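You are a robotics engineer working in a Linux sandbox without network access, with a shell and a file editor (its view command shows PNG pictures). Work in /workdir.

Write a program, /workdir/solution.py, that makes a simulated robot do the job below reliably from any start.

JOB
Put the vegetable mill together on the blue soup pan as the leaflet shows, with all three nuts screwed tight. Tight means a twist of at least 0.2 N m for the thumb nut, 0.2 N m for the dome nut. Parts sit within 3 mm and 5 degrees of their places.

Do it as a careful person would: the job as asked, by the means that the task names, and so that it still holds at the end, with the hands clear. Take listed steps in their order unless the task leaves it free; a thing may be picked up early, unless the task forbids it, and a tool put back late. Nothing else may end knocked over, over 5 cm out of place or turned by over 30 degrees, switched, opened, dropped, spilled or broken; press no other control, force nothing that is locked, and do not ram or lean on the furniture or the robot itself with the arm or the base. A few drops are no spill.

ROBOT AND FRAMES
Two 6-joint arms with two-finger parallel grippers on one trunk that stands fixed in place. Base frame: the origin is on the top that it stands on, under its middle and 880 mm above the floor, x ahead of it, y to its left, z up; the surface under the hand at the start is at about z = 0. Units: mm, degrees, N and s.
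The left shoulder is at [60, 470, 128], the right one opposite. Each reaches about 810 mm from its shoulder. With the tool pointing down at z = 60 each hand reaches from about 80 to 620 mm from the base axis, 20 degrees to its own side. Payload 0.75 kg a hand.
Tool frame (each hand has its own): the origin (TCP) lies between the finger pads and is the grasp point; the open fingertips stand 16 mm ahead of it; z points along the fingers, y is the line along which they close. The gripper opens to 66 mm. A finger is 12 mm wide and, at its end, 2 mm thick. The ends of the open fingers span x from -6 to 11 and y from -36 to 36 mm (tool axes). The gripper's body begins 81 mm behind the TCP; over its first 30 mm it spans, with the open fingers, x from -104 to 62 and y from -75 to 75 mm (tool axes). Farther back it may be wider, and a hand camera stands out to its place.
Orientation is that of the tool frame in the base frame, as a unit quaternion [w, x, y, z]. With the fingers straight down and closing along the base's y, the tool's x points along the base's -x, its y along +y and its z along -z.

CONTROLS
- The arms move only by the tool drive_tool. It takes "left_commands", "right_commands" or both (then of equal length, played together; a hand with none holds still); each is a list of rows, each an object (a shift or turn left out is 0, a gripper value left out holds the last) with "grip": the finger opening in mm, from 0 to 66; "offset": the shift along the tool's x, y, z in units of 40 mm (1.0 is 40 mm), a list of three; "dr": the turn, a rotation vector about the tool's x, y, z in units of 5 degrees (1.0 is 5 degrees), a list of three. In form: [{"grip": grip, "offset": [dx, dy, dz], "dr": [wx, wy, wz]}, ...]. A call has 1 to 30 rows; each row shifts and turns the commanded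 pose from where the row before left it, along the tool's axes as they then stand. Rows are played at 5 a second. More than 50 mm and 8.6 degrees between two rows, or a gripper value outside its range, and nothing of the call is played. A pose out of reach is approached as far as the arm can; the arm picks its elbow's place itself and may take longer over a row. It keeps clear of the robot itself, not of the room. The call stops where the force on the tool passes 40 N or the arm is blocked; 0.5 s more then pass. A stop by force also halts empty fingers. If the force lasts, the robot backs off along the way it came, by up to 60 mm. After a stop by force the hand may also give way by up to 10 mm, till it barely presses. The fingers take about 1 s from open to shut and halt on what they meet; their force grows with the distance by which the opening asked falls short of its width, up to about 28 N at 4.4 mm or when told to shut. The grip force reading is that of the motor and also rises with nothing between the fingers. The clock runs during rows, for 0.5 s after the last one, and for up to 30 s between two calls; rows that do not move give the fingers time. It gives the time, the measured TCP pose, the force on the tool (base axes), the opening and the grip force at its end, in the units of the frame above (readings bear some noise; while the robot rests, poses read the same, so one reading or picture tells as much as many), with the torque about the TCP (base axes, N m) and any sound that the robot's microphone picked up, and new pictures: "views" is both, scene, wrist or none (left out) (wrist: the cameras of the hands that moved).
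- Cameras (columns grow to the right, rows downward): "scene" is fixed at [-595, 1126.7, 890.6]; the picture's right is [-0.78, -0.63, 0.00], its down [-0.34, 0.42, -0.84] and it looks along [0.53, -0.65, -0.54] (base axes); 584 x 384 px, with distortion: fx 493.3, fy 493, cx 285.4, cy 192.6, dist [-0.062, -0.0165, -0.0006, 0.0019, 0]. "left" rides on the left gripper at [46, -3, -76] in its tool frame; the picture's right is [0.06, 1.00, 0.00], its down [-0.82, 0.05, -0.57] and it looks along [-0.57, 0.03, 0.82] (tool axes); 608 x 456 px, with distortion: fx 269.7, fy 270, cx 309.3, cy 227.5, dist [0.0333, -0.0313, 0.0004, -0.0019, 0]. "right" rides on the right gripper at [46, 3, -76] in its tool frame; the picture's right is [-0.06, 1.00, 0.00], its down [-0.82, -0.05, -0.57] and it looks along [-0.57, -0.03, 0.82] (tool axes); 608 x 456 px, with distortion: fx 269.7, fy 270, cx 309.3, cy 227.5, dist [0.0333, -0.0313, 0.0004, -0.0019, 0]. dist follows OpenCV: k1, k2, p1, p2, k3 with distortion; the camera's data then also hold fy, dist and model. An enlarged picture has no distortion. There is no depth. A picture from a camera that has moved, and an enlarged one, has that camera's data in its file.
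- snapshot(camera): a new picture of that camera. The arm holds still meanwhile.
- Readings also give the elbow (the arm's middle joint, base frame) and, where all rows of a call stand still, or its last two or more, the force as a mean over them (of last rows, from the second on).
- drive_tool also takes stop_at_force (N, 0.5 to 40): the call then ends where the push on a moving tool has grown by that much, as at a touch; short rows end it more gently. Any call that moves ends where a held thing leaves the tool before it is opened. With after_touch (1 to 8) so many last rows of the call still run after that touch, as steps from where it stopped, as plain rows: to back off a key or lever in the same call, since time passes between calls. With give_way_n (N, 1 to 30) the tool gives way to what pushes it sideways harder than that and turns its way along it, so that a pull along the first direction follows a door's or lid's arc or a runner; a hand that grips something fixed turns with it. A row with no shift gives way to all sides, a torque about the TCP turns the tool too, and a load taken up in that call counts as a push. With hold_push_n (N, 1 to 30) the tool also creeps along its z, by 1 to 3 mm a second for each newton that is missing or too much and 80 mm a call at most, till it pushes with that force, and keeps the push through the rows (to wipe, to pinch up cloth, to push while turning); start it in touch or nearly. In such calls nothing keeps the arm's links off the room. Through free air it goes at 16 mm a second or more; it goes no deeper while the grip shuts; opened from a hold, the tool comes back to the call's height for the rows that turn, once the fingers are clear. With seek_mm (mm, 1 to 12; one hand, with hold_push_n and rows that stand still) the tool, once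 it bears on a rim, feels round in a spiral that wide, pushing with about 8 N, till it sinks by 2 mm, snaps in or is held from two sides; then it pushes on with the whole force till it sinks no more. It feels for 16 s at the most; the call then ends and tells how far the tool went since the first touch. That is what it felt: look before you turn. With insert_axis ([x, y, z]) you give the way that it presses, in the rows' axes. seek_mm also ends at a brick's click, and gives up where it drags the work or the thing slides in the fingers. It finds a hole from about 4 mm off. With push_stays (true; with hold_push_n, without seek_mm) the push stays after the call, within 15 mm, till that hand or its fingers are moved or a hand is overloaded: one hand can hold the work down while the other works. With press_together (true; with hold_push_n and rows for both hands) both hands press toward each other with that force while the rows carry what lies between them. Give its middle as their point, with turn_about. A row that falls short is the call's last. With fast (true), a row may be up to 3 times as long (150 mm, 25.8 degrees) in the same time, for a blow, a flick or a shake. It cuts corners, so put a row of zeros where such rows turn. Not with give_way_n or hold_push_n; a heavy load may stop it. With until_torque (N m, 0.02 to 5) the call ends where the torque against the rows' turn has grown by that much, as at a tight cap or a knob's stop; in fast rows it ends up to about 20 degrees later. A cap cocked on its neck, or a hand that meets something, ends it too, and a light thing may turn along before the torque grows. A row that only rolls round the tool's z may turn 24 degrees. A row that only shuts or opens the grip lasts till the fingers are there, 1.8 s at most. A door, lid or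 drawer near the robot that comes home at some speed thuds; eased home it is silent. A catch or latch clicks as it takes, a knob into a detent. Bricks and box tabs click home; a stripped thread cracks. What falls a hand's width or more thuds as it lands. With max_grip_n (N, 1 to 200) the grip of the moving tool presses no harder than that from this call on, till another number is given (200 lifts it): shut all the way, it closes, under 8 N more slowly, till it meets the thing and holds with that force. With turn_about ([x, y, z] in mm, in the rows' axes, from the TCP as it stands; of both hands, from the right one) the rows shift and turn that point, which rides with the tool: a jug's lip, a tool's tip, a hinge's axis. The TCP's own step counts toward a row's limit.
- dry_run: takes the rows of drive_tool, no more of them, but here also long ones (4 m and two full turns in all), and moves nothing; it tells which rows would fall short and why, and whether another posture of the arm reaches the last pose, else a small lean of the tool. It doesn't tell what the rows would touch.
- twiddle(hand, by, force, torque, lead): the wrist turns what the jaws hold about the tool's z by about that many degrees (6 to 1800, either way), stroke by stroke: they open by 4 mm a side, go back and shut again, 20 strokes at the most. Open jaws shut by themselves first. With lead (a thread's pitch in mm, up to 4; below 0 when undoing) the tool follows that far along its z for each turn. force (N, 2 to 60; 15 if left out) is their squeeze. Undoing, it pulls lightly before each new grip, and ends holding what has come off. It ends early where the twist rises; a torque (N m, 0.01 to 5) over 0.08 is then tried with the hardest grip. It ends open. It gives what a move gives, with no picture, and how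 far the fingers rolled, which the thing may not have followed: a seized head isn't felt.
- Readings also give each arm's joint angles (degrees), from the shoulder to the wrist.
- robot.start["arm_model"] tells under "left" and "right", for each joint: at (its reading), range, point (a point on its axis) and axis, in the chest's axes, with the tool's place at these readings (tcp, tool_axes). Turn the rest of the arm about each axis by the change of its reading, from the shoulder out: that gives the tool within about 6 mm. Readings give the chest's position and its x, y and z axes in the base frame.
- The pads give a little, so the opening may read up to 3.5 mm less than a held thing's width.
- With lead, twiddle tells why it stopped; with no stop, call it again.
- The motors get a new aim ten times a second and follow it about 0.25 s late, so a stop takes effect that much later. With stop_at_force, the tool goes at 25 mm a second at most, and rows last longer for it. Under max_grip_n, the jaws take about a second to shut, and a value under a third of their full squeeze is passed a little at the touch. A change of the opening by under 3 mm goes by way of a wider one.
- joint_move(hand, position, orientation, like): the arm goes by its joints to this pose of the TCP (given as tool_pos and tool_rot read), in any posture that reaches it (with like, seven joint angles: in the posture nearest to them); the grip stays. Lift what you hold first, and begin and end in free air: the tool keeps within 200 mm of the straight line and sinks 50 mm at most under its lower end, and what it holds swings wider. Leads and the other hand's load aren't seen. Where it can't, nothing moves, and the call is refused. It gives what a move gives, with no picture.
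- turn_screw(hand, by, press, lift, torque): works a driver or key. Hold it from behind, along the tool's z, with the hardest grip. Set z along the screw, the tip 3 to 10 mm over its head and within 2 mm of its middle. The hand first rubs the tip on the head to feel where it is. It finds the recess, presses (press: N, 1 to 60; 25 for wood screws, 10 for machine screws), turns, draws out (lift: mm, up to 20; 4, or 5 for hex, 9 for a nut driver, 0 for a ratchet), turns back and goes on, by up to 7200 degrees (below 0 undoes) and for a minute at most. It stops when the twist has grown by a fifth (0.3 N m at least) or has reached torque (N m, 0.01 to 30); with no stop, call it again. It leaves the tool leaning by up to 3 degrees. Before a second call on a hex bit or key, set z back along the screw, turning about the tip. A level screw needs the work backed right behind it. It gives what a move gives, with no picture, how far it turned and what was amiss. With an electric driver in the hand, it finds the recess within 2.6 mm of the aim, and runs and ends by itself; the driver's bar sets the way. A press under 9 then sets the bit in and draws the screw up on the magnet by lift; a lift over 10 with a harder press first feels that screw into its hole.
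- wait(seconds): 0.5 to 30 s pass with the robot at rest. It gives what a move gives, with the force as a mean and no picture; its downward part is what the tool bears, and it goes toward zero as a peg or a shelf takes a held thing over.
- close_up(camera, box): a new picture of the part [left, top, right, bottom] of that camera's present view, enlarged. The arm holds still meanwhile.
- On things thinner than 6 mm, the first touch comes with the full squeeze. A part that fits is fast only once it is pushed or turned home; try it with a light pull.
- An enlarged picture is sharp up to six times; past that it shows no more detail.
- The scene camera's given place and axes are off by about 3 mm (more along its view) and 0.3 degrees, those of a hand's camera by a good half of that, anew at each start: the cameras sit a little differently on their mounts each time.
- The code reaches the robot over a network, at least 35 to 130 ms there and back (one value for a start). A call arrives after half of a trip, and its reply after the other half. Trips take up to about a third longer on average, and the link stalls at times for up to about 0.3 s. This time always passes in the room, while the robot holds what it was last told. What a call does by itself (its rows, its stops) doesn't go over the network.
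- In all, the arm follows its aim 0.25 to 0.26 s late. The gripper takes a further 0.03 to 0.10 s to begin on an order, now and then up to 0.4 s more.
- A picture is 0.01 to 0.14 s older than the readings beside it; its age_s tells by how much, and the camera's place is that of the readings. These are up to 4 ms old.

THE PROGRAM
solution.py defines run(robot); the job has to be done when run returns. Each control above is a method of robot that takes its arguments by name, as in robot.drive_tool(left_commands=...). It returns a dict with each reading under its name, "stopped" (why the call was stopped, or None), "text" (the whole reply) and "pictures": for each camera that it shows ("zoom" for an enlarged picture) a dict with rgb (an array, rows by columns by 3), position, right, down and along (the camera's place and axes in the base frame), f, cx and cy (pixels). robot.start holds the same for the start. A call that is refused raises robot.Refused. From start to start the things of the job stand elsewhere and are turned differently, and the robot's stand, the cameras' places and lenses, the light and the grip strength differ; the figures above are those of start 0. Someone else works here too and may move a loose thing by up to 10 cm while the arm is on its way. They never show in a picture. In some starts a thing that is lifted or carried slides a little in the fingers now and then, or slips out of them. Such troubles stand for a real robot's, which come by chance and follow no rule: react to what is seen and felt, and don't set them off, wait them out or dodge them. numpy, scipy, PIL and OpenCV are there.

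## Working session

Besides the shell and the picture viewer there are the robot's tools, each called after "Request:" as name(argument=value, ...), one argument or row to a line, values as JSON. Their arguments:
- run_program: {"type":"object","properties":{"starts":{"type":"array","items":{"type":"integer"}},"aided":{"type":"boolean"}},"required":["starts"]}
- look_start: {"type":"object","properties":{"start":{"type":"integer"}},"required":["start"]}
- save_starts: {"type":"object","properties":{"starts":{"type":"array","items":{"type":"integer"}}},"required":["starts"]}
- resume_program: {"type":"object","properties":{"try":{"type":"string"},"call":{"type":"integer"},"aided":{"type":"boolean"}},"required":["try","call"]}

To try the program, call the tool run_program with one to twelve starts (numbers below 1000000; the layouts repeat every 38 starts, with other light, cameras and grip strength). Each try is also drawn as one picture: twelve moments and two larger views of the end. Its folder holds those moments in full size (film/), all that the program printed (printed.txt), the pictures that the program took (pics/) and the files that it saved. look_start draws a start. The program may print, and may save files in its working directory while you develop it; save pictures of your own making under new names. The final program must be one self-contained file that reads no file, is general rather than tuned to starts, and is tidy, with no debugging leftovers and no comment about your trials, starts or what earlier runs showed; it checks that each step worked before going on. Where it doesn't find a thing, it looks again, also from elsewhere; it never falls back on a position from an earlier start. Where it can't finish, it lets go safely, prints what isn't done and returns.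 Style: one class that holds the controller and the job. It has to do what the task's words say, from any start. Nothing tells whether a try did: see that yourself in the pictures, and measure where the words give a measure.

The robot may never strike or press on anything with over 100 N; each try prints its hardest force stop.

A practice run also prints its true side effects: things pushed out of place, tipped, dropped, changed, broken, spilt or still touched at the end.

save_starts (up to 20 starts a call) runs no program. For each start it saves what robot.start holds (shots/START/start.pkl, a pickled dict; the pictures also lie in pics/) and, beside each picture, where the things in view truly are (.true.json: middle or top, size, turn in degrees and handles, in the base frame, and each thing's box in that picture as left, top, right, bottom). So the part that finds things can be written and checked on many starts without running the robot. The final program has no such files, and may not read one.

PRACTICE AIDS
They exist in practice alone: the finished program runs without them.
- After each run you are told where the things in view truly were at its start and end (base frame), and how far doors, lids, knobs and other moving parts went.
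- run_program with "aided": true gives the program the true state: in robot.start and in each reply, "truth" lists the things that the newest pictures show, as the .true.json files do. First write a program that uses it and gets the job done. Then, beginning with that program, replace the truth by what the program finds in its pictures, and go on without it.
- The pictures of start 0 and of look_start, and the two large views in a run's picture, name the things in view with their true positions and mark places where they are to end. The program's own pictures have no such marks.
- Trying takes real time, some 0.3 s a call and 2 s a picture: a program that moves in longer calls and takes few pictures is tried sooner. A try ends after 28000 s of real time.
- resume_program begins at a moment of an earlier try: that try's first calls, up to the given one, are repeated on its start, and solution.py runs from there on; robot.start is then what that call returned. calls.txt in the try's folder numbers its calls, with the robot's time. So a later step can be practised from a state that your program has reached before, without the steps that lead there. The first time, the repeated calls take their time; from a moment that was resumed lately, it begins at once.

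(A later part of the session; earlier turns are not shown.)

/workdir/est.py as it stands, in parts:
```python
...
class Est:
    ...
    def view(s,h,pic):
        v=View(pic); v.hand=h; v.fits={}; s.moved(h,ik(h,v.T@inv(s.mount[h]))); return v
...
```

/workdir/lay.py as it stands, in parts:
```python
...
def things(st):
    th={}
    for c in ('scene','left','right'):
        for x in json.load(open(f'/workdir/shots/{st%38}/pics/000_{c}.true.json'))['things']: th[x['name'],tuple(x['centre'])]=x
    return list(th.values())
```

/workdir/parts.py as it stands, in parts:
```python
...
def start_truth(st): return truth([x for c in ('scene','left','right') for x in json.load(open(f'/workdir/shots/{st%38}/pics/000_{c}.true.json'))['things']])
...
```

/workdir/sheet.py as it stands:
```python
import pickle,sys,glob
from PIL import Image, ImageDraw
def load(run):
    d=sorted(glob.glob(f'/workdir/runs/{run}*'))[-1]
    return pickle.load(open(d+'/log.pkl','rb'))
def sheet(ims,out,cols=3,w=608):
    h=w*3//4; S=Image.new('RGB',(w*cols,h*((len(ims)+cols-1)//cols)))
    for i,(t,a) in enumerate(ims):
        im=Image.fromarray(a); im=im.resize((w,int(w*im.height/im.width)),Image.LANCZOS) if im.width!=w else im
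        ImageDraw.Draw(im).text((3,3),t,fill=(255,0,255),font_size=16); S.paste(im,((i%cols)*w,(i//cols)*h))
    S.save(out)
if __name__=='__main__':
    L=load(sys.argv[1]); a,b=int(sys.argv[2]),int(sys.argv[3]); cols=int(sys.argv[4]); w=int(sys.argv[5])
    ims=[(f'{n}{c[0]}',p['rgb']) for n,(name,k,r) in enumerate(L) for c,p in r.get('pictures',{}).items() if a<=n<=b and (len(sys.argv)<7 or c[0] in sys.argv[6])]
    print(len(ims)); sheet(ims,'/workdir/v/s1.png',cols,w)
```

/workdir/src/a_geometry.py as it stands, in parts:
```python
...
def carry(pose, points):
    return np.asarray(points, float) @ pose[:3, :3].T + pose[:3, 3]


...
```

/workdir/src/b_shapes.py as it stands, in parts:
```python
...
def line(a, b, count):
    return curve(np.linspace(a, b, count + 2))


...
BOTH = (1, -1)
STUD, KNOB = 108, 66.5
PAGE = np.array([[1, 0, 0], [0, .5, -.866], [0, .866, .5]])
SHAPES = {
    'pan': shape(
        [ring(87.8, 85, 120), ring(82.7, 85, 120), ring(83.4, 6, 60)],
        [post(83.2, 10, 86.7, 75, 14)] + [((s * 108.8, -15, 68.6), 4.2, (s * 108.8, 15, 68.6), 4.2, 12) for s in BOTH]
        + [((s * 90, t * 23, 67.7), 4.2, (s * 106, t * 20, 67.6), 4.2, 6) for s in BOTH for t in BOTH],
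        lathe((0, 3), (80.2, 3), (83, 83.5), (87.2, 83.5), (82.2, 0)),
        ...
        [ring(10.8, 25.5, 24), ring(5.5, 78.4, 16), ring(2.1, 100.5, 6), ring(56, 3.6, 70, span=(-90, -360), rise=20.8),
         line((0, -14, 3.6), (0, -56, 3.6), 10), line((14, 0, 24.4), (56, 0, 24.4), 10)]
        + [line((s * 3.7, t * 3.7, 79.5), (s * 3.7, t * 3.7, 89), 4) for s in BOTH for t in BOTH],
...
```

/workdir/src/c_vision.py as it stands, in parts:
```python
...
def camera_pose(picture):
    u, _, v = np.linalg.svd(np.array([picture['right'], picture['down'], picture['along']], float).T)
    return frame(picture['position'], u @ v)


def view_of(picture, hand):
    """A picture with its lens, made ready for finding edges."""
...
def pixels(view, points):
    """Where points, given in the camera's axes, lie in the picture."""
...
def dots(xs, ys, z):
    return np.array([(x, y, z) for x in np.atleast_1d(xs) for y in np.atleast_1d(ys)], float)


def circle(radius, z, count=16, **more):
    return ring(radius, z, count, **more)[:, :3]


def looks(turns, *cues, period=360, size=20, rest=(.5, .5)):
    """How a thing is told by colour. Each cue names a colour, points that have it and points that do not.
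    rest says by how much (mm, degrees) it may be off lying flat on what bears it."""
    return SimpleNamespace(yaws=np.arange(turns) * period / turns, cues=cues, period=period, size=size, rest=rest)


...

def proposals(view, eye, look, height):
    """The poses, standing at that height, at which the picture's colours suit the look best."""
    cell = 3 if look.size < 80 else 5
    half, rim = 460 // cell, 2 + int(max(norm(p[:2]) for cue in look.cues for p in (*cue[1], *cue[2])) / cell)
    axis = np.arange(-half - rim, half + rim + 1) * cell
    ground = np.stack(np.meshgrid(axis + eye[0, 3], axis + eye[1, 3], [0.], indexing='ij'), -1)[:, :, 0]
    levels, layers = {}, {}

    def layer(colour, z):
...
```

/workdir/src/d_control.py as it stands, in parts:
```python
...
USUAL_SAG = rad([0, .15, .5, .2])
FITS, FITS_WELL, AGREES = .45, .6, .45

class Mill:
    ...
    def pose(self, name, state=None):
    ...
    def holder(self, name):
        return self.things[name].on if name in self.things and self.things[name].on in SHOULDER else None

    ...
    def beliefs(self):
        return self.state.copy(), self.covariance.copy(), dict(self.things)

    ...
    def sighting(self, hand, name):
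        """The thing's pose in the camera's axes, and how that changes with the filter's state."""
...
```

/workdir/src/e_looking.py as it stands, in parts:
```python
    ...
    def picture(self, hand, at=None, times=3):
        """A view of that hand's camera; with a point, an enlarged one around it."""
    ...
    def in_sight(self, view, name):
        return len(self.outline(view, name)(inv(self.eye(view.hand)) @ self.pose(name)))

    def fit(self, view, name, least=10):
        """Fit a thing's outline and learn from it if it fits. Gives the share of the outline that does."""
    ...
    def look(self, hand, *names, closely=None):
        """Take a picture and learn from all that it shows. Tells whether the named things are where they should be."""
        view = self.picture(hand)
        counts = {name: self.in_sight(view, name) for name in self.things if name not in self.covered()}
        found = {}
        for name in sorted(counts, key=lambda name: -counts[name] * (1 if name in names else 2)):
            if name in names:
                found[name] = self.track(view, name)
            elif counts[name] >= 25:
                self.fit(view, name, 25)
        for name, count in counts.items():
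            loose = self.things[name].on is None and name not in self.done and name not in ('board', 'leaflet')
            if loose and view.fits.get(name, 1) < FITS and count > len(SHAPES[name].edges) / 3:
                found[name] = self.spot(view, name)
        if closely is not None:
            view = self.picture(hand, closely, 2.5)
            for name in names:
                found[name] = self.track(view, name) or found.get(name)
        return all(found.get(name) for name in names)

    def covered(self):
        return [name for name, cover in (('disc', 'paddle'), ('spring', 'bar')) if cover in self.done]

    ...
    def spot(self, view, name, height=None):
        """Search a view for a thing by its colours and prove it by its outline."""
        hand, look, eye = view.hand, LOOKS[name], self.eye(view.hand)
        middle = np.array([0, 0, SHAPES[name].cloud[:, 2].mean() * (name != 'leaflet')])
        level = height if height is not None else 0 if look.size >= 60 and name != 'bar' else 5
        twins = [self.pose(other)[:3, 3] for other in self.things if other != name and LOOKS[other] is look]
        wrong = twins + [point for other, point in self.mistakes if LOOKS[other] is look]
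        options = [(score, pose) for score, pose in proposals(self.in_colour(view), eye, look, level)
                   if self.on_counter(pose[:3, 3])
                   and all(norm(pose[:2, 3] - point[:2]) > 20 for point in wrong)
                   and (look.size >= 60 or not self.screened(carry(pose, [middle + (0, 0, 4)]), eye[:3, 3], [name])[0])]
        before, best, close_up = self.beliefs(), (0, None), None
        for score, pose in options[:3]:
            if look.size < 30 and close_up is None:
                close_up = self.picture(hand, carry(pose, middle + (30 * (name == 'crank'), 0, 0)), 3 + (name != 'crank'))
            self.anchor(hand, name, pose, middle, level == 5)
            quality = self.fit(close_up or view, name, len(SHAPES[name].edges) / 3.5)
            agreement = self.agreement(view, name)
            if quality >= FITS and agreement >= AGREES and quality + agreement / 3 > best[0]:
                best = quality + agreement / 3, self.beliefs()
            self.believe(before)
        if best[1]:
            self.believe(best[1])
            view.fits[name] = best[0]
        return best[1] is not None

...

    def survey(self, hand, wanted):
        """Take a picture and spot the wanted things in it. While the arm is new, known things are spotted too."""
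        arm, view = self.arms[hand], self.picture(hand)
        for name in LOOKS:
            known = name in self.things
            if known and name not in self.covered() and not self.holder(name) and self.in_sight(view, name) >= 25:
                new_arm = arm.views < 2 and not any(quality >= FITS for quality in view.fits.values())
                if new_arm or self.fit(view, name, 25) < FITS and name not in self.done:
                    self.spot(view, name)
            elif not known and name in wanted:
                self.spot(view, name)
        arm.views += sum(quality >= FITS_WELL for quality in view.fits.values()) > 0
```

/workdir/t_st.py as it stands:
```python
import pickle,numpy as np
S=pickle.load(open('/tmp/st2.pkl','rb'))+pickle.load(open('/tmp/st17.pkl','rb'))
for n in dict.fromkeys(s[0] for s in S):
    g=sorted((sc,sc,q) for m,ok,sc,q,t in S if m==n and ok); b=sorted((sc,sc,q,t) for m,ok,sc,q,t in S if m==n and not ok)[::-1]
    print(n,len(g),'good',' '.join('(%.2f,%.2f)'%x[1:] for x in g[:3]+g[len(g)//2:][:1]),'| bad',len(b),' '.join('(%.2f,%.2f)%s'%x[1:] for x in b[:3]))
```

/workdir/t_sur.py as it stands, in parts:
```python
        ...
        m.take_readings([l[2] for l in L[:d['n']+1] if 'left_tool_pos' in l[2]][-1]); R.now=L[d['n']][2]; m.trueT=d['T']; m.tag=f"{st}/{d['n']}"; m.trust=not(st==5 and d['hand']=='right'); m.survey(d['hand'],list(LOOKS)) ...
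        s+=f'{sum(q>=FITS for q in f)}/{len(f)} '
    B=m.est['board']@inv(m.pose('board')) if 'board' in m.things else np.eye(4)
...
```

View /workdir/v/s1.png

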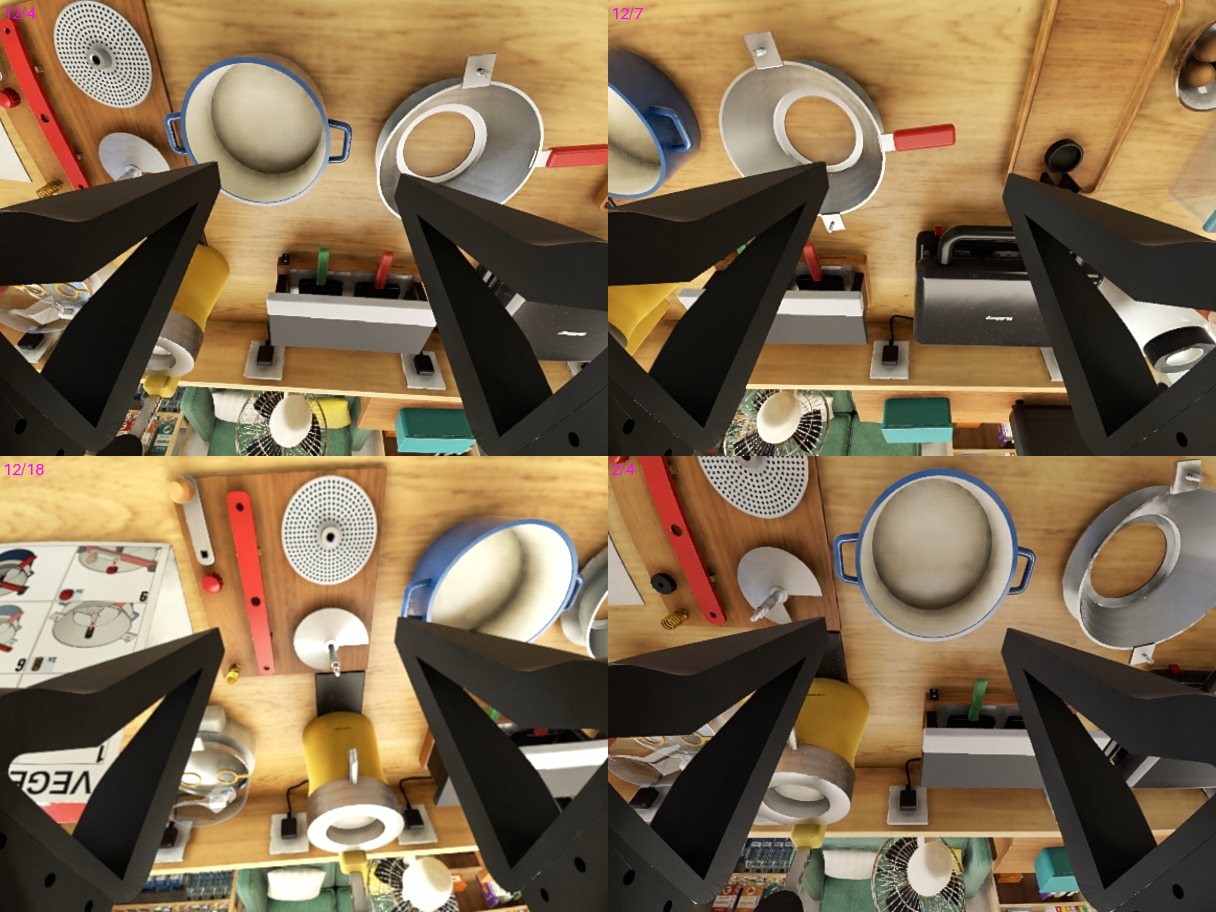

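```bash
cd /workdir; cat > t_mast.py <<'E'
import pickle
exec(''.join(open(f'/workdir/src/{f}.py').read() for f in('a_geometry','b_shapes','c_vision')))
from PIL import Image
from sheet import sheet
ims=[]
M=np.vstack([circle(48,0,16)]+[circle(20,z,12,x=-.36*z) for z in range(40,700,80)]+[circle(100,z,24)+SHOULDER[h]*[1,1,0] for h in SHOULDER for z in (0,)])
def draw(p,box=None):
    v=view_of(p,None); P=carry(inv(camera_pose(p)),M); u=pixels(v,P[P[:,2]>30]); k=3
    im=cv2.resize(p['rgb'],None,fx=k,fy=k,interpolation=cv2.INTER_CUBIC)
    for a in u: cv2.circle(im,tuple(int(x) for x in (a+.5)*k),2,(255,0,255),-1)
    if box: im=im[box[1]*k:box[3]*k,box[0]*k:box[2]*k]
    return im
s=pickle.load(open('shots/0/start.pkl','rb')); ims.append(('scene',draw(s['pictures']['scene'],(280,0,560,210))))
for st,n in ((12,23),):
    L=pickle.load(open(f'runs/029_start{st}/log.pkl','rb'))
    P=[p for l in L[1:] for c,p in l[2].get('pictures',{}).items()]
    ims.append(('w',draw(P[7])))
sheet(ims,'v/s1.png',2,560); print('ok')
E
python3 t_mast.py
```

```text
ok
```

View /workdir/v/s1.png

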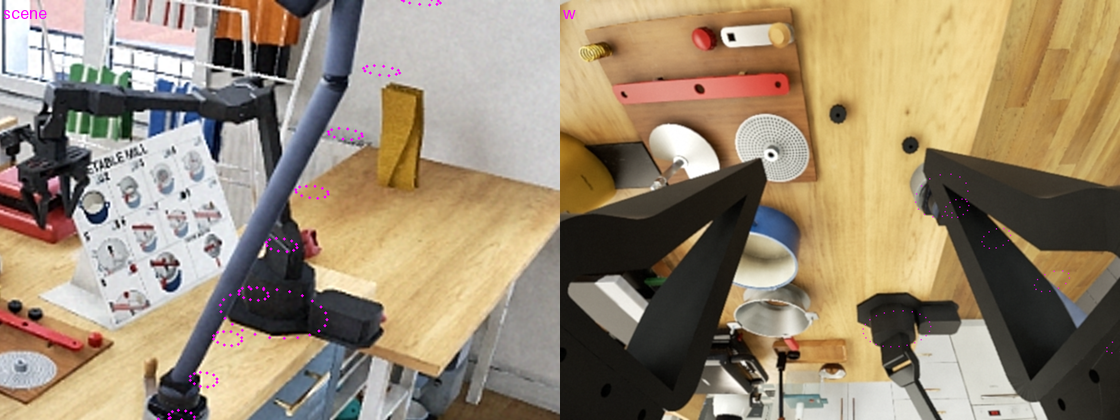

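```bash
cd /workdir; cat > t_mast.py <<'E'
import pickle
exec(''.join(open(f'/workdir/src/{f}.py').read() for f in('a_geometry','b_shapes','c_vision')))
s=pickle.load(open('shots/0/start.pkl','rb')); p=s['pictures']['scene']; v=view_of(p,None); E=camera_pose(p)
K=np.r_[np.c_[np.diag(v.focal),v.centre],[[0,0,1]]]
for u in ((178,405),(180,380),(260,222),(335,80),(345,5)):
    r=cv2.undistortPoints(np.array([[[280+u[0]/2,u[1]/2]]],'f4'),K,np.array(v.lens,float))[0,0]; d=E[:3,:3]@np.r_[r,1]
    print(u,(E[:3,3]-d*E[1,3]/d[1]).round(), 'mm/px',(-E[1,3]/d[1]/493/2).round(2))
E
python3 t_mast.py
```

```text
(178, 405) [-8.  0. 58.] mm/px 1.52
(180, 380) [ -6.   0. 103.] mm/px 1.49
(260, 222) [-97.   0. 382.] mm/px 1.29
(335, 80) [-165.    0.  579.] mm/px 1.15
(345, 5) [-163.    0.  663.] mm/px 1.1
```

```bash
cd /workdir; python3 - <<'E'
import re
s=open('src/c_vision.py').read()
a=s.index('def looks(turns'); b=s.index("def proposals(")
s=s[:a]+'''def looks(turns, agrees, *cues, period=360, size=20, rest=(.5, .5)):
    """How a thing is told by colour. Each cue names a colour, points that have it and points that do not; the
    worst cue has to reach agrees. rest says by how much (mm, degrees) it may be off lying flat on what bears it."""
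    return SimpleNamespace(yaws=np.arange(turns) * period / turns, agrees=agrees, cues=cues, period=period, size=size,
                           rest=rest)


def blade(radius, z, count=16):
    return circle(radius, z, count, span=(-95, -355), rise=20)


LOOKS = {
    'disc': looks(1, .6, ('grey', circle(53, 3), circle(68, 3)), ('dotted', circle(36, 3), ()), size=55, rest=(3, 3)),
    'pan': looks(30, .45, ('blue', circle(85, 85, 24), circle(70, 85)), ('grey', circle(72, 85), circle(102, 85)),
                 *[('blue', dots(s * 109, (-14, 0, 14), 69), dots(s * 105, (-38, 38), 69)) for s in BOTH],
                 period=180, size=85),
    'bowl': looks(60, .45, ('grey', circle(89, 64), np.vstack([circle(108, 70, 6, span=(a, a + 140)) for a in (20, 200)])),
                  ('grey', dots((-116, 116), (-7, 7), 74), dots((-116, 116), (-25, 25), 74)),
                  ('red', dots(0, (-175, -160, -145, -130, -120), 72), dots((-24, 24), (-170, -130), 72)), size=95),
    'bar': looks(45, .5, ('red', dots(range(-90, 91, 20), 0, 8), dots(range(-90, 91, 30), (-22, 22), 8)),
                 *[('red', dots(s * 116, (-6, 6), 8), dots(s * 132, (-6, 6), 8)) for s in BOTH],
                 period=180, size=60, rest=(10, 2)),
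    'board': looks(45, .25, *[('brown', *(dots(range(-120, 121, 30), s * y, 9) for y in (116, 137))) for s in BOTH],
                   ('brown', *(dots((-x, x), range(-110, 111, 44), 9) for x in (128, 149))),
                   period=180, size=125, rest=(.3, .2)),
    'paddle': looks(36, .45, ('grey', blade(48, 4), blade(65, 4)), ('dotted', (), blade(36, 4, 8)),
                    ('grey', np.r_[dots(-10, (-30, -45), 4), dots((30, 45), 10, 24)], circle(40, 12, 4, span=(-70, -20))),
                    size=50, rest=(3, 5)),
    'leaflet': looks(72, .45, *[('grey', inside @ PAGE.T, outside @ PAGE.T) for inside, outside in (
        (dots(range(-198, 0, 22), 14, 0), dots(range(-198, 0, 22), -14, 0)),
        (dots(-199, range(15, 200, 30), 0), dots(-226, range(15, 200, 30), 0)),
        (dots(-199, (15, 30), 0), dots(-226, (5, 20), 0)),
        (dots(range(-180, 0, 40), (70, 140), 0), dots(range(-180, 0, 40), -45, 0)))], size=60, rest=(1, .5)),
    'crank': looks(36, .7, ('grey', dots((10, 20, 30, 40), (-4, 4), 10), dots((0, 15, 30, 45), (-20, 20), 8)),
                   ('grey', dots((-8, 48), (-4, 4), 10), np.r_[dots(-22, (-4, 4), 8), dots(KNOB, 0, 30), dots(KNOB, 0, 46)]),
                   size=25, rest=(1, 2)),
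    'dome': looks(1, .75, ('red', circle(6, 18, 6), ()), ('red', (), circle(23, 10, 12))),
    'spring': looks(1, .65, ('brass', np.vstack([circle(4, z, 4) for z in (12, 22, 32)]), circle(24, 20, 12))),
    'nut 1': looks(1, .8, ('black', circle(8, 15, 6), ()), ('black', (), circle(22, 10, 12))),
}
LOOKS['nut 2'] = LOOKS['nut 1']


'''+s[b:]
open('src/c_vision.py','w').write(s)
s=open('src/b_shapes.py').read()
s=s.replace("line((0, -14, 3.6), (0, -56, 3.6), 10), line((14, 0, 24.4), (56, 0, 24.4), 10)]","line((0, -14, 3.6), (0, -56, 3.6), 20), line((14, 0, 24.4), (56, 0, 24.4), 20)]")
open('src/b_shapes.py','w').write(s)
s=open('src/d_control.py').read()
s=s.replace("FITS, FITS_WELL, AGREES = .45, .6, .45","FITS, FITS_WELL = .45, .6")
open('src/d_control.py','w').write(s)
s=open('src/e_looking.py').read()
s=s.replace('''            quality = self.fit(close_up or view, name, len(SHAPES[name].edges) / 3.5)
            agreement = self.agreement(view, name)
            if quality >= FITS and agreement >= AGREES and quality + agreement / 3 > best[0]:
                best = quality + agreement / 3, self.beliefs()
''','''            quality = self.fit(close_up or view, name, 25 if name == 'leaflet' else len(SHAPES[name].edges) / 3.5)
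            agreement = self.agreement(view, name)
            if quality >= .5 and agreement >= look.agrees and quality + agreement / 3 > best[0]:
                best = quality + agreement / 3, self.beliefs()
            elif quality >= FITS_WELL:
                self.last_seen[name] = pose[:3, 3]
''')
s=s.replace('''            if known and name not in self.covered() and not self.holder(name) and self.in_sight(view, name) >= 25:
                new_arm = arm.views < 2 and not any(quality >= FITS for quality in view.fits.values())
                if new_arm''','''            new_arm = arm.views < 2 and not any(quality >= FITS for quality in view.fits.values())
            if name == 'board' and new_arm:
                continue
            if known and name not in self.covered() and not self.holder(name) and self.in_sight(view, name) >= 25:
                if new_arm''')
open('src/e_looking.py','w').write(s)
E
ls runs | grep 029; (python3 t_sur.py 2 5 7 12 14 > /tmp/a.txt 2>&1 &  python3 t_sur.py 17 19 20 25 28 > /tmp/b.txt 2>&1; wait); cat /tmp/a.txt /tmp/b.txt
```

```text
029_start12
029_start14
029_start17
029_start19
029_start2
029_start20
029_start25
029_start28
029_start5
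029_start6
2 12s 5/12 2/7 1/6 7/10 7/10 5/7 9/9 10/10 11/11 4/5  missing ['pan'] off {'leaflet': (4, 0)}
5 14s 5/11 2/8 1/7 6/10 5/9 7/10 8/10 11/11 10/10 4/4  missing [] off {'bowl': (4, 0), 'leaflet': (4, 0)}
Traceback (most recent call last):
  File "/workdir/t_sur.py", line 30, in <module>
    L=pickle.load(open(f'runs/029_start{st}/log.pkl','rb')); R=Replay(); R.start=L[0][2]; m=T(R); vs,m.est=CAL[st]; t=time.time(); s=''
                  ~~~~^^^^^^^^^^^^^^^^^^^^^^^^^^^^^^^^^^^^
FileNotFoundError: [Errno 2] No such file or directory: 'runs/029_start7/log.pkl'
17 15s 3/12 3/9 0/8 3/8 1/7 6/10 7/9 10/11 6/7 8/10  missing ['leaflet'] off {'disc': (4, 0), 'bowl': (4, 0), 'crank': (5, 0), 'pan': (4, 0), 'bar': (5, 0), 'paddle': (4, 0), 'dome': (4, 0), 'spring': (4, 0), 'nut 1': (4, 0), 'nut 2': (4, 0)}
19 16s 8/12 3/8 0/4 6/9 5/9 1/9 3/8 6/10 9/12 1/3  missing ['bowl', 'spring'] off {'paddle': (23, 1)}
20 13s 5/12 3/9 1/6 6/10 8/12 5/7 1/8 8/10 10/11 2/2  missing [] off {'disc': (3, 0), 'paddle': (4, 0), 'crank': (4, 0), 'dome': (6, 0), 'leaflet': (11, 1), 'bar': (6, 0)}
25 13s 6/12 1/8 1/4 7/10 6/7 5/8 7/8 6/7 11/11 1/1  missing [] off {'leaflet': (5, 0)}
28 16s 4/11 1/7 1/7 5/11 3/8 7/10 8/10 10/11 8/9 5/6  missing ['leaflet'] off {'pan': (4, 0), 'bowl': (5, 0), 'nut 1': (3, 0), 'nut 2': (3, 0), 'disc': (8, 0), 'dome': (5, 0), 'spring': (4, 0)}
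```

```bash
cd /workdir; python3 t_sur.py 2 5 6 12 14 | cut -c1-150; python3 t_st.py | cut -c1-170; python3 - <<'E'
import pickle
S=pickle.load(open('/tmp/st2.pkl','rb'))+pickle.load(open('/tmp/st17.pkl','rb'))
print([(ok,round(float(a),2),round(float(q),2),t) for n,ok,a,q,t in S if n=='pan' and t.startswith('2/') or n in('bowl','paddle') and t.startswith('19/')])
E
```

```text
2 12s 5/12 2/7 1/6 7/10 7/10 5/7 9/9 10/10 11/11 4/5  missing ['pan'] off {'leaflet': (4, 0)}
5 14s 5/11 2/8 1/7 6/10 5/9 7/10 8/10 11/11 10/10 4/4  missing [] off {'bowl': (4, 0), 'leaflet': (4, 0)}
6 15s 5/12 5/10 1/6 7/12 7/11 4/8 6/9 9/11 10/11 1/3  missing ['bowl', 'bar'] off {'leaflet': (11, 0)}
12 15s 7/11 1/8 1/8 3/10 5/12 8/10 8/10 11/12 6/7 7/8  missing ['leaflet'] off {'disc': (3, 0), 'nut 1': (4, 0), 'nut 2': (3, 0), 'bar': (4, 0), 'padd
14 18s 4/12 2/8 1/5 4/9 4/9 5/7 5/9 4/11 4/10 3/6  missing [] off {'nut 1': (70, 0), 'nut 2': (18, 0), 'bowl': (6, 0), 'crank': (73, 0), 'disc': (77, 
disc 24 good (-0.01,0.48) (0.37,0.86) (0.52,0.84) (0.98,0.78) | bad 52 (0.44,0.20)19/17 (0.40,0.21)20/15 (0.39,0.24)6/15
pan 16 good (0.08,0.60) (0.34,0.82) (0.40,0.78) (0.49,0.80) | bad 17 (0.42,0.55)14/12 (0.27,0.65)12/15 (0.24,0.64)28/15
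bowl 14 good (0.11,0.63) (0.16,0.85) (0.29,0.64) (0.67,0.82) | bad 85 (0.42,0.23)19/17 (0.42,0.21)14/21 (0.42,0.19)6/15
board 15 good (-0.13,0.63) (0.05,0.75) (0.13,0.68) (0.35,0.88) | bad 46 (0.43,0.45)14/19 (0.35,0.23)14/17 (0.32,0.39)2/4
paddle 14 good (0.37,0.69) (0.42,0.83) (0.42,0.65) (0.62,0.58) | bad 122 (0.75,0.52)19/4 (0.73,0.36)19/10 (0.71,0.56)14/23
leaflet 11 good (0.00,0.58) (0.00,0.93) (0.09,0.85) (0.40,0.73) | bad 182 (0.70,0.46)14/19 (0.70,0.43)20/4 (0.67,0.45)19/12
crank 11 good (0.60,0.43) (0.80,0.69) (0.83,0.64) (0.96,0.70) | bad 113 (1.00,0.39)28/15 (0.99,0.39)17/10 (0.99,0.37)19/10
dome 21 good (0.02,0.22) (0.33,0.57) (0.55,0.61) (0.97,0.35) | bad 54 (1.00,0.46)19/17 (0.96,0.41)19/17 (0.93,0.37)14/15
spring 11 good (0.53,0.45) (0.67,0.67) (0.78,0.56) (0.96,0.56) | bad 146 (0.89,0.57)25/4 (0.62,0.38)12/6 (0.55,0.31)19/4
nut 33 good (0.25,0.80) (0.37,0.79) (0.45,0.73) (1.00,0.46) | bad 129 (0.95,0.78)14/4 (0.95,0.76)14/4 (0.82,0.39)17/6
bar 16 good (0.00,0.54) (0.00,0.58) (0.10,0.80) (0.82,0.80) | bad 87 (0.50,0.42)6/12 (0.36,0.27)19/17 (0.34,0.27)19/15
[(True, 0.45, 0.86, '2/4'), (True, 0.4, 0.78, '2/12'), (False, -0.09, 0.57, '2/21'), (False, 0.0, 0.3, '2/23'), (False, 0.34, 0.12, '19/4'), (False, 0.13, 0.13, '19/4'), (False, 0.75, 0.52, '19/4'), (False, 0.21, 0.19, '19/4'), (False, 0.38, 0.13, '19/4'), (False, 0.33, 0.25, '19/6'), (False, 0.06, 0.1, '19/6'), (False, 0.21, 0.3, '19/6'), (False, 0.5, 0.16, '19/6'), (False, 0.42, 0.13, '19/6'), (False, 0.55, 0.27, '19/6'), (False, 0.21, 0.62, '19/8'), (True, 0.11, 0.63, '19/8'), (False, 0.27, 0.12, '19/8'), (False, 0.32, 0.26, '19/10'), (False, 0.33, 0.21, '19/10'), (False, 0.29, 0.22, '19/10'), (False, 0.73, 0.36, '19/10'), (False, 0.2, 0.18, '19/10'), (False, 0.4, 0.29, '19/10'), (False, 0.22, 0.22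, '19/12'), (False, 0.21, 0.14, '19/12'), (False, 0.23, 0.21, '19/12'), (False, 0.3, 0.38, '19/12'), (False, 0.2, 0.08, '19/12'), (False, 0.04, 0.21, '19/12'), (False, 0.3, 0.22, '19/15'), (False, 0.3, 0.17, '19/15'), (False, 0.26, 0.3, '19/15'), (True, 0.62, 0.58, '19/15'), (False, 0.44, 0.31, '19/15'), (False, -0.23, 0.56, '19/15'), (False, 0.42, 0.23, '19/17'), (False, 0.18, 0.22, '19/17'), (False, 0.1, 0.19, '19/17'), (False, 0.25, 0.29, '19/19'), (False, 0.39, 0.22, '19/19'), (False, 0.12, 0.25, '19/19'), (False, 0.32, 0.32, '19/19'), (False, 0.05, 0.12, '19/19'), (False, 0.29, 0.29, '19/21'), (False, 0.25, 0.17, '19/21'), (False, 0.17, 0.32, '19/21'), (False, 0.17, 0.27, '19/21'), (False, 0.21, 0.14, '19/21'), (False, 0.19, 0.13, '19/21')]
```

```bash
cd /workdir; python3 - <<'E'
s=open('src/e_looking.py').read()
s=s.replace("if quality >= .5 and agreement >= look.agrees and quality + agreement / 3 > best[0]:","if quality >= .5 and agreement + quality - FITS_WELL >= look.agrees and quality + agreement / 3 > best[0]:")
s=s.replace("            if name == 'board' and new_arm:\n","            if new_arm and name in ('board', *NUTS):\n")
open('src/e_looking.py','w').write(s)
s=open('src/b_shapes.py').read()
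s=s.replace("STUD, KNOB = 108, 66.5\n","STUD, KNOB = 108, 66.5\nNUTS = ('nut 1', 'nut 2')\n")
open('src/b_shapes.py','w').write(s)
s=open('t_sur.py').read()
s=s.replace("        s+=f'{sum","        if os.environ.get('V'): print(d['n'],d['hand'],{k:round(float(q),2) for k,q in m.arms[d['hand']].view.fits.items() if q>.4},(m.eye(d['hand'])[:3,3]-d['T'][:3,3]).round(),{k:tuple(int(x) for x in m.pose(k)[:3,3]) for k in m.things if k in('disc','nut 1','nut 2','board')})\n        s+=f'{sum")
open('t_sur.py','w').write(s)
E
V=1 python3 t_sur.py 14 | cut -c1-330; python3 -c "
from parts import *
print({k:v[:3,3].round().tolist() for k,v in start_truth(14).items()})"
```

```text
4 left {'pan': 0.91, 'board': 0.76, 'nut 1': 1.01, 'nut 2': 0.96} [-5. -5. -1.] {'board': (347, -48, 0), 'nut 1': (321, -8, 8), 'nut 2': (413, -152, 8)}
6 left {'pan': 0.61, 'bowl': 0.99, 'board': 0.47} [-2. -4. -1.] {'board': (349, -48, 0), 'nut 1': (323, -8, 8), 'nut 2': (414, -152, 8)}
8 left {'bowl': 0.78} [-1. -4. -1.] {'board': (348, -48, 0), 'nut 1': (322, -8, 8), 'nut 2': (414, -152, 8)}
10 left {'disc': 0.54, 'pan': 0.77, 'board': 0.71, 'crank': 0.92} [-7. -3. -2.] {'board': (349, -46, 0), 'nut 1': (322, -7, 8), 'nut 2': (416, -149, 8)}
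12 left {'disc': 1.1, 'pan': 0.6, 'board': 0.77, 'crank': 0.52} [-7. -2. -2.] {'board': (349, -47, 0), 'nut 1': (322, -7, 8), 'nut 2': (416, -149, 8), 'disc': (161, 59, 0)}
15 right {'bar': 1.08, 'board': 0.58, 'paddle': 0.83, 'leaflet': 0.91, 'dome': 0.95, 'spring': 0.88, 'nut 1': 0.96} [-10. -24.  -6.] {'board': (353, -35, 0), 'nut 1': (327, -67, 8), 'nut 2': (421, -138, 8), 'disc': (164, 70, 0)}
17 right {'disc': 0.87, 'bar': 0.57, 'board': 0.56, 'paddle': 0.86, 'leaflet': 0.6, 'crank': 0.94, 'dome': 0.96} [  1. -20. -11.] {'board': (355, -33, 0), 'nut 1': (329, -64, 8), 'nut 2': (424, -135, 8), 'disc': (194, -7, 0)}
19 right {'disc': 0.45, 'board': 0.46, 'crank': 0.49, 'nut 2': 0.46} [  2. -19.  -4.] {'board': (356, -32, 0), 'nut 1': (330, -64, 8), 'nut 2': (425, -134, 8), 'disc': (195, -7, 0)}
21 right {'bar': 0.52, 'paddle': 0.66, 'crank': 0.51, 'dome': 0.55, 'spring': 0.93} [  1. -21.  -5.] {'board': (354, -31, 0), 'nut 1': (328, -63, 8), 'nut 2': (422, -133, 8), 'disc': (191, -5, 1)}
23 right {'board': 0.7, 'paddle': 0.72, 'dome': 0.87} [-11. -21.  -8.] {'board': (354, -30, 0), 'nut 1': (328, -63, 8), 'nut 2': (422, -132, 8), 'disc': (190, -5, 1)}
14 19s 4/12 3/9 1/4 4/9 4/9 7/8 7/10 4/10 5/11 3/7  missing [] off {'nut 1': (72, 0), 'nut 2': (3, 0), 'bowl': (5, 0), 'crank': (73, 0), 'disc': (83, 0), 'bar': (68, 0), 'paddle': (85, 19), 'leaflet': (57, 0), 'dome': (73, 0), 'spring': (82, 0)}
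{'pan': [374.0, 239.0, 0.0], 'bowl': [388.0, 600.0, 0.0], 'disc': [169.0, 67.0, -1.0], 'paddle': [432.0, 20.0, 12.0], 'spring': [475.0, -138.0, 9.0], 'bar': [360.0, -83.0, 21.0], 'crank': [78.0, -119.0, 0.0], 'nut1': [428.0, -138.0, 9.0], 'nut2': [333.0, 1.0, 9.0], 'dome': [294.0, -127.0, 9.0], 'board': [360.0, -38.0, 0.0], 'leaflet': [262.0, -396.0, 0.0]}
```

```bash
cd /workdir; python3 - <<'E'
s=open('src/e_looking.py').read()
a=s.index('    def survey(')
s=s[:a]+'''    def vague(self, hand, name):
        """Whether the camera knows too little of where to expect a thing to trust its outline alone."""
        slopes = self.sighting(hand, name)[1][:3]
        return np.trace(slopes @ self.covariance @ slopes.T) > 15 ** 2

    def survey(self, hand, wanted):
        """Take a picture, tie the arm to the known things in it, then spot the wanted ones."""
        arm, view = self.arms[hand], self.picture(hand)
        for name in [name for name in LOOKS if name in self.things and name not in self.covered()]:
            if not self.holder(name) and self.in_sight(view, name) >= 25:
                vague = self.vague(hand, name)
                if (vague or self.fit(view, name, 25) < FITS) and self.is_loose(name) and not (vague and name in NUTS):
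                    self.spot(view, name)
        for name in [name for name in LOOKS if name in wanted and name not in self.things]:
            if name == 'board' and not arm.views and max(view.fits.values(), default=0) < FITS:
                continue
            if name not in NUTS or not any(self.vague(hand, nut) for nut in NUTS if nut in self.things):
                self.spot(view, name)
        arm.views += max(view.fits.values(), default=0) >= FITS_WELL
'''
s=s.replace('''            loose = self.things[name].on is None and name not in self.done and name not in ('board', 'leaflet')
            if loose and view.fits.get(name, 1) < FITS and count > len(SHAPES[name].edges) / 3:
''','''            if self.is_loose(name) and view.fits.get(name, 1) < FITS and count > len(SHAPES[name].edges) / 3:
''')
s=s.replace('''    def covered(self):''','''    def is_loose(self, name):
        return self.things[name].on is None and all(thing.on != name for thing in self.things.values())

    def covered(self):''')
open('src/e_looking.py','w').write(s)
E
(python3 t_sur.py 2 5 6 12 14 > /tmp/a.txt 2>&1 &  python3 t_sur.py 17 19 20 25 28 > /tmp/b.txt 2>&1; wait); cat /tmp/a.txt /tmp/b.txt | cut -c1-230
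```

```text
2 12s 5/12 1/7 1/6 8/11 7/10 7/9 9/9 11/11 11/11 4/4  missing [] off {'leaflet': (4, 0)}
5 14s 5/11 2/7 1/6 6/9 5/8 7/10 9/10 11/11 10/10 4/4  missing [] off {'bowl': (4, 0), 'leaflet': (5, 0)}
6 15s 5/12 5/11 1/6 8/12 7/11 4/8 6/9 9/11 10/11 1/3  missing ['bowl', 'bar'] off {'leaflet': (11, 0)}
12 17s 7/11 1/8 1/8 3/10 5/12 7/10 9/11 9/12 6/7 7/8  missing ['leaflet'] off {'disc': (4, 0), 'pan': (4, 0), 'bowl': (6, 0), 'nut 1': (4, 0), 'nut 2': (4, 0), 'bar': (5, 0), 'paddle': (4, 0), 'crank': (5, 0), 'dome': (4, 0), 'spr
14 11s 4/12 3/9 1/5 4/10 4/9 8/8 10/10 10/10 10/10 7/7  missing [] off {'bowl': (4, 0), 'disc': (7, 0), 'leaflet': (4, 0)}
17 16s 3/12 2/8 0/9 4/9 4/8 6/10 9/10 10/11 6/7 9/10  missing ['leaflet'] off {'bowl': (3, 0)}
19 15s 8/12 3/8 0/4 6/9 5/9 5/10 5/8 7/11 9/12 1/3  missing ['bowl', 'spring'] off {'paddle': (23, 1)}
20 10s 5/12 2/9 1/5 6/10 8/12 6/7 9/9 10/10 11/11 2/2  missing [] off {'bowl': (6, 0), 'pan': (3, 0), 'leaflet': (9, 0)}
25 12s 6/12 2/9 1/4 8/10 7/8 6/8 9/9 8/8 11/11 1/1  missing [] off {'leaflet': (5, 0)}
28 15s 4/11 1/7 1/7 6/11 5/8 6/7 9/10 10/11 8/9 5/6  missing ['leaflet'] off {'bowl': (3, 0), 'disc': (8, 0)}
```

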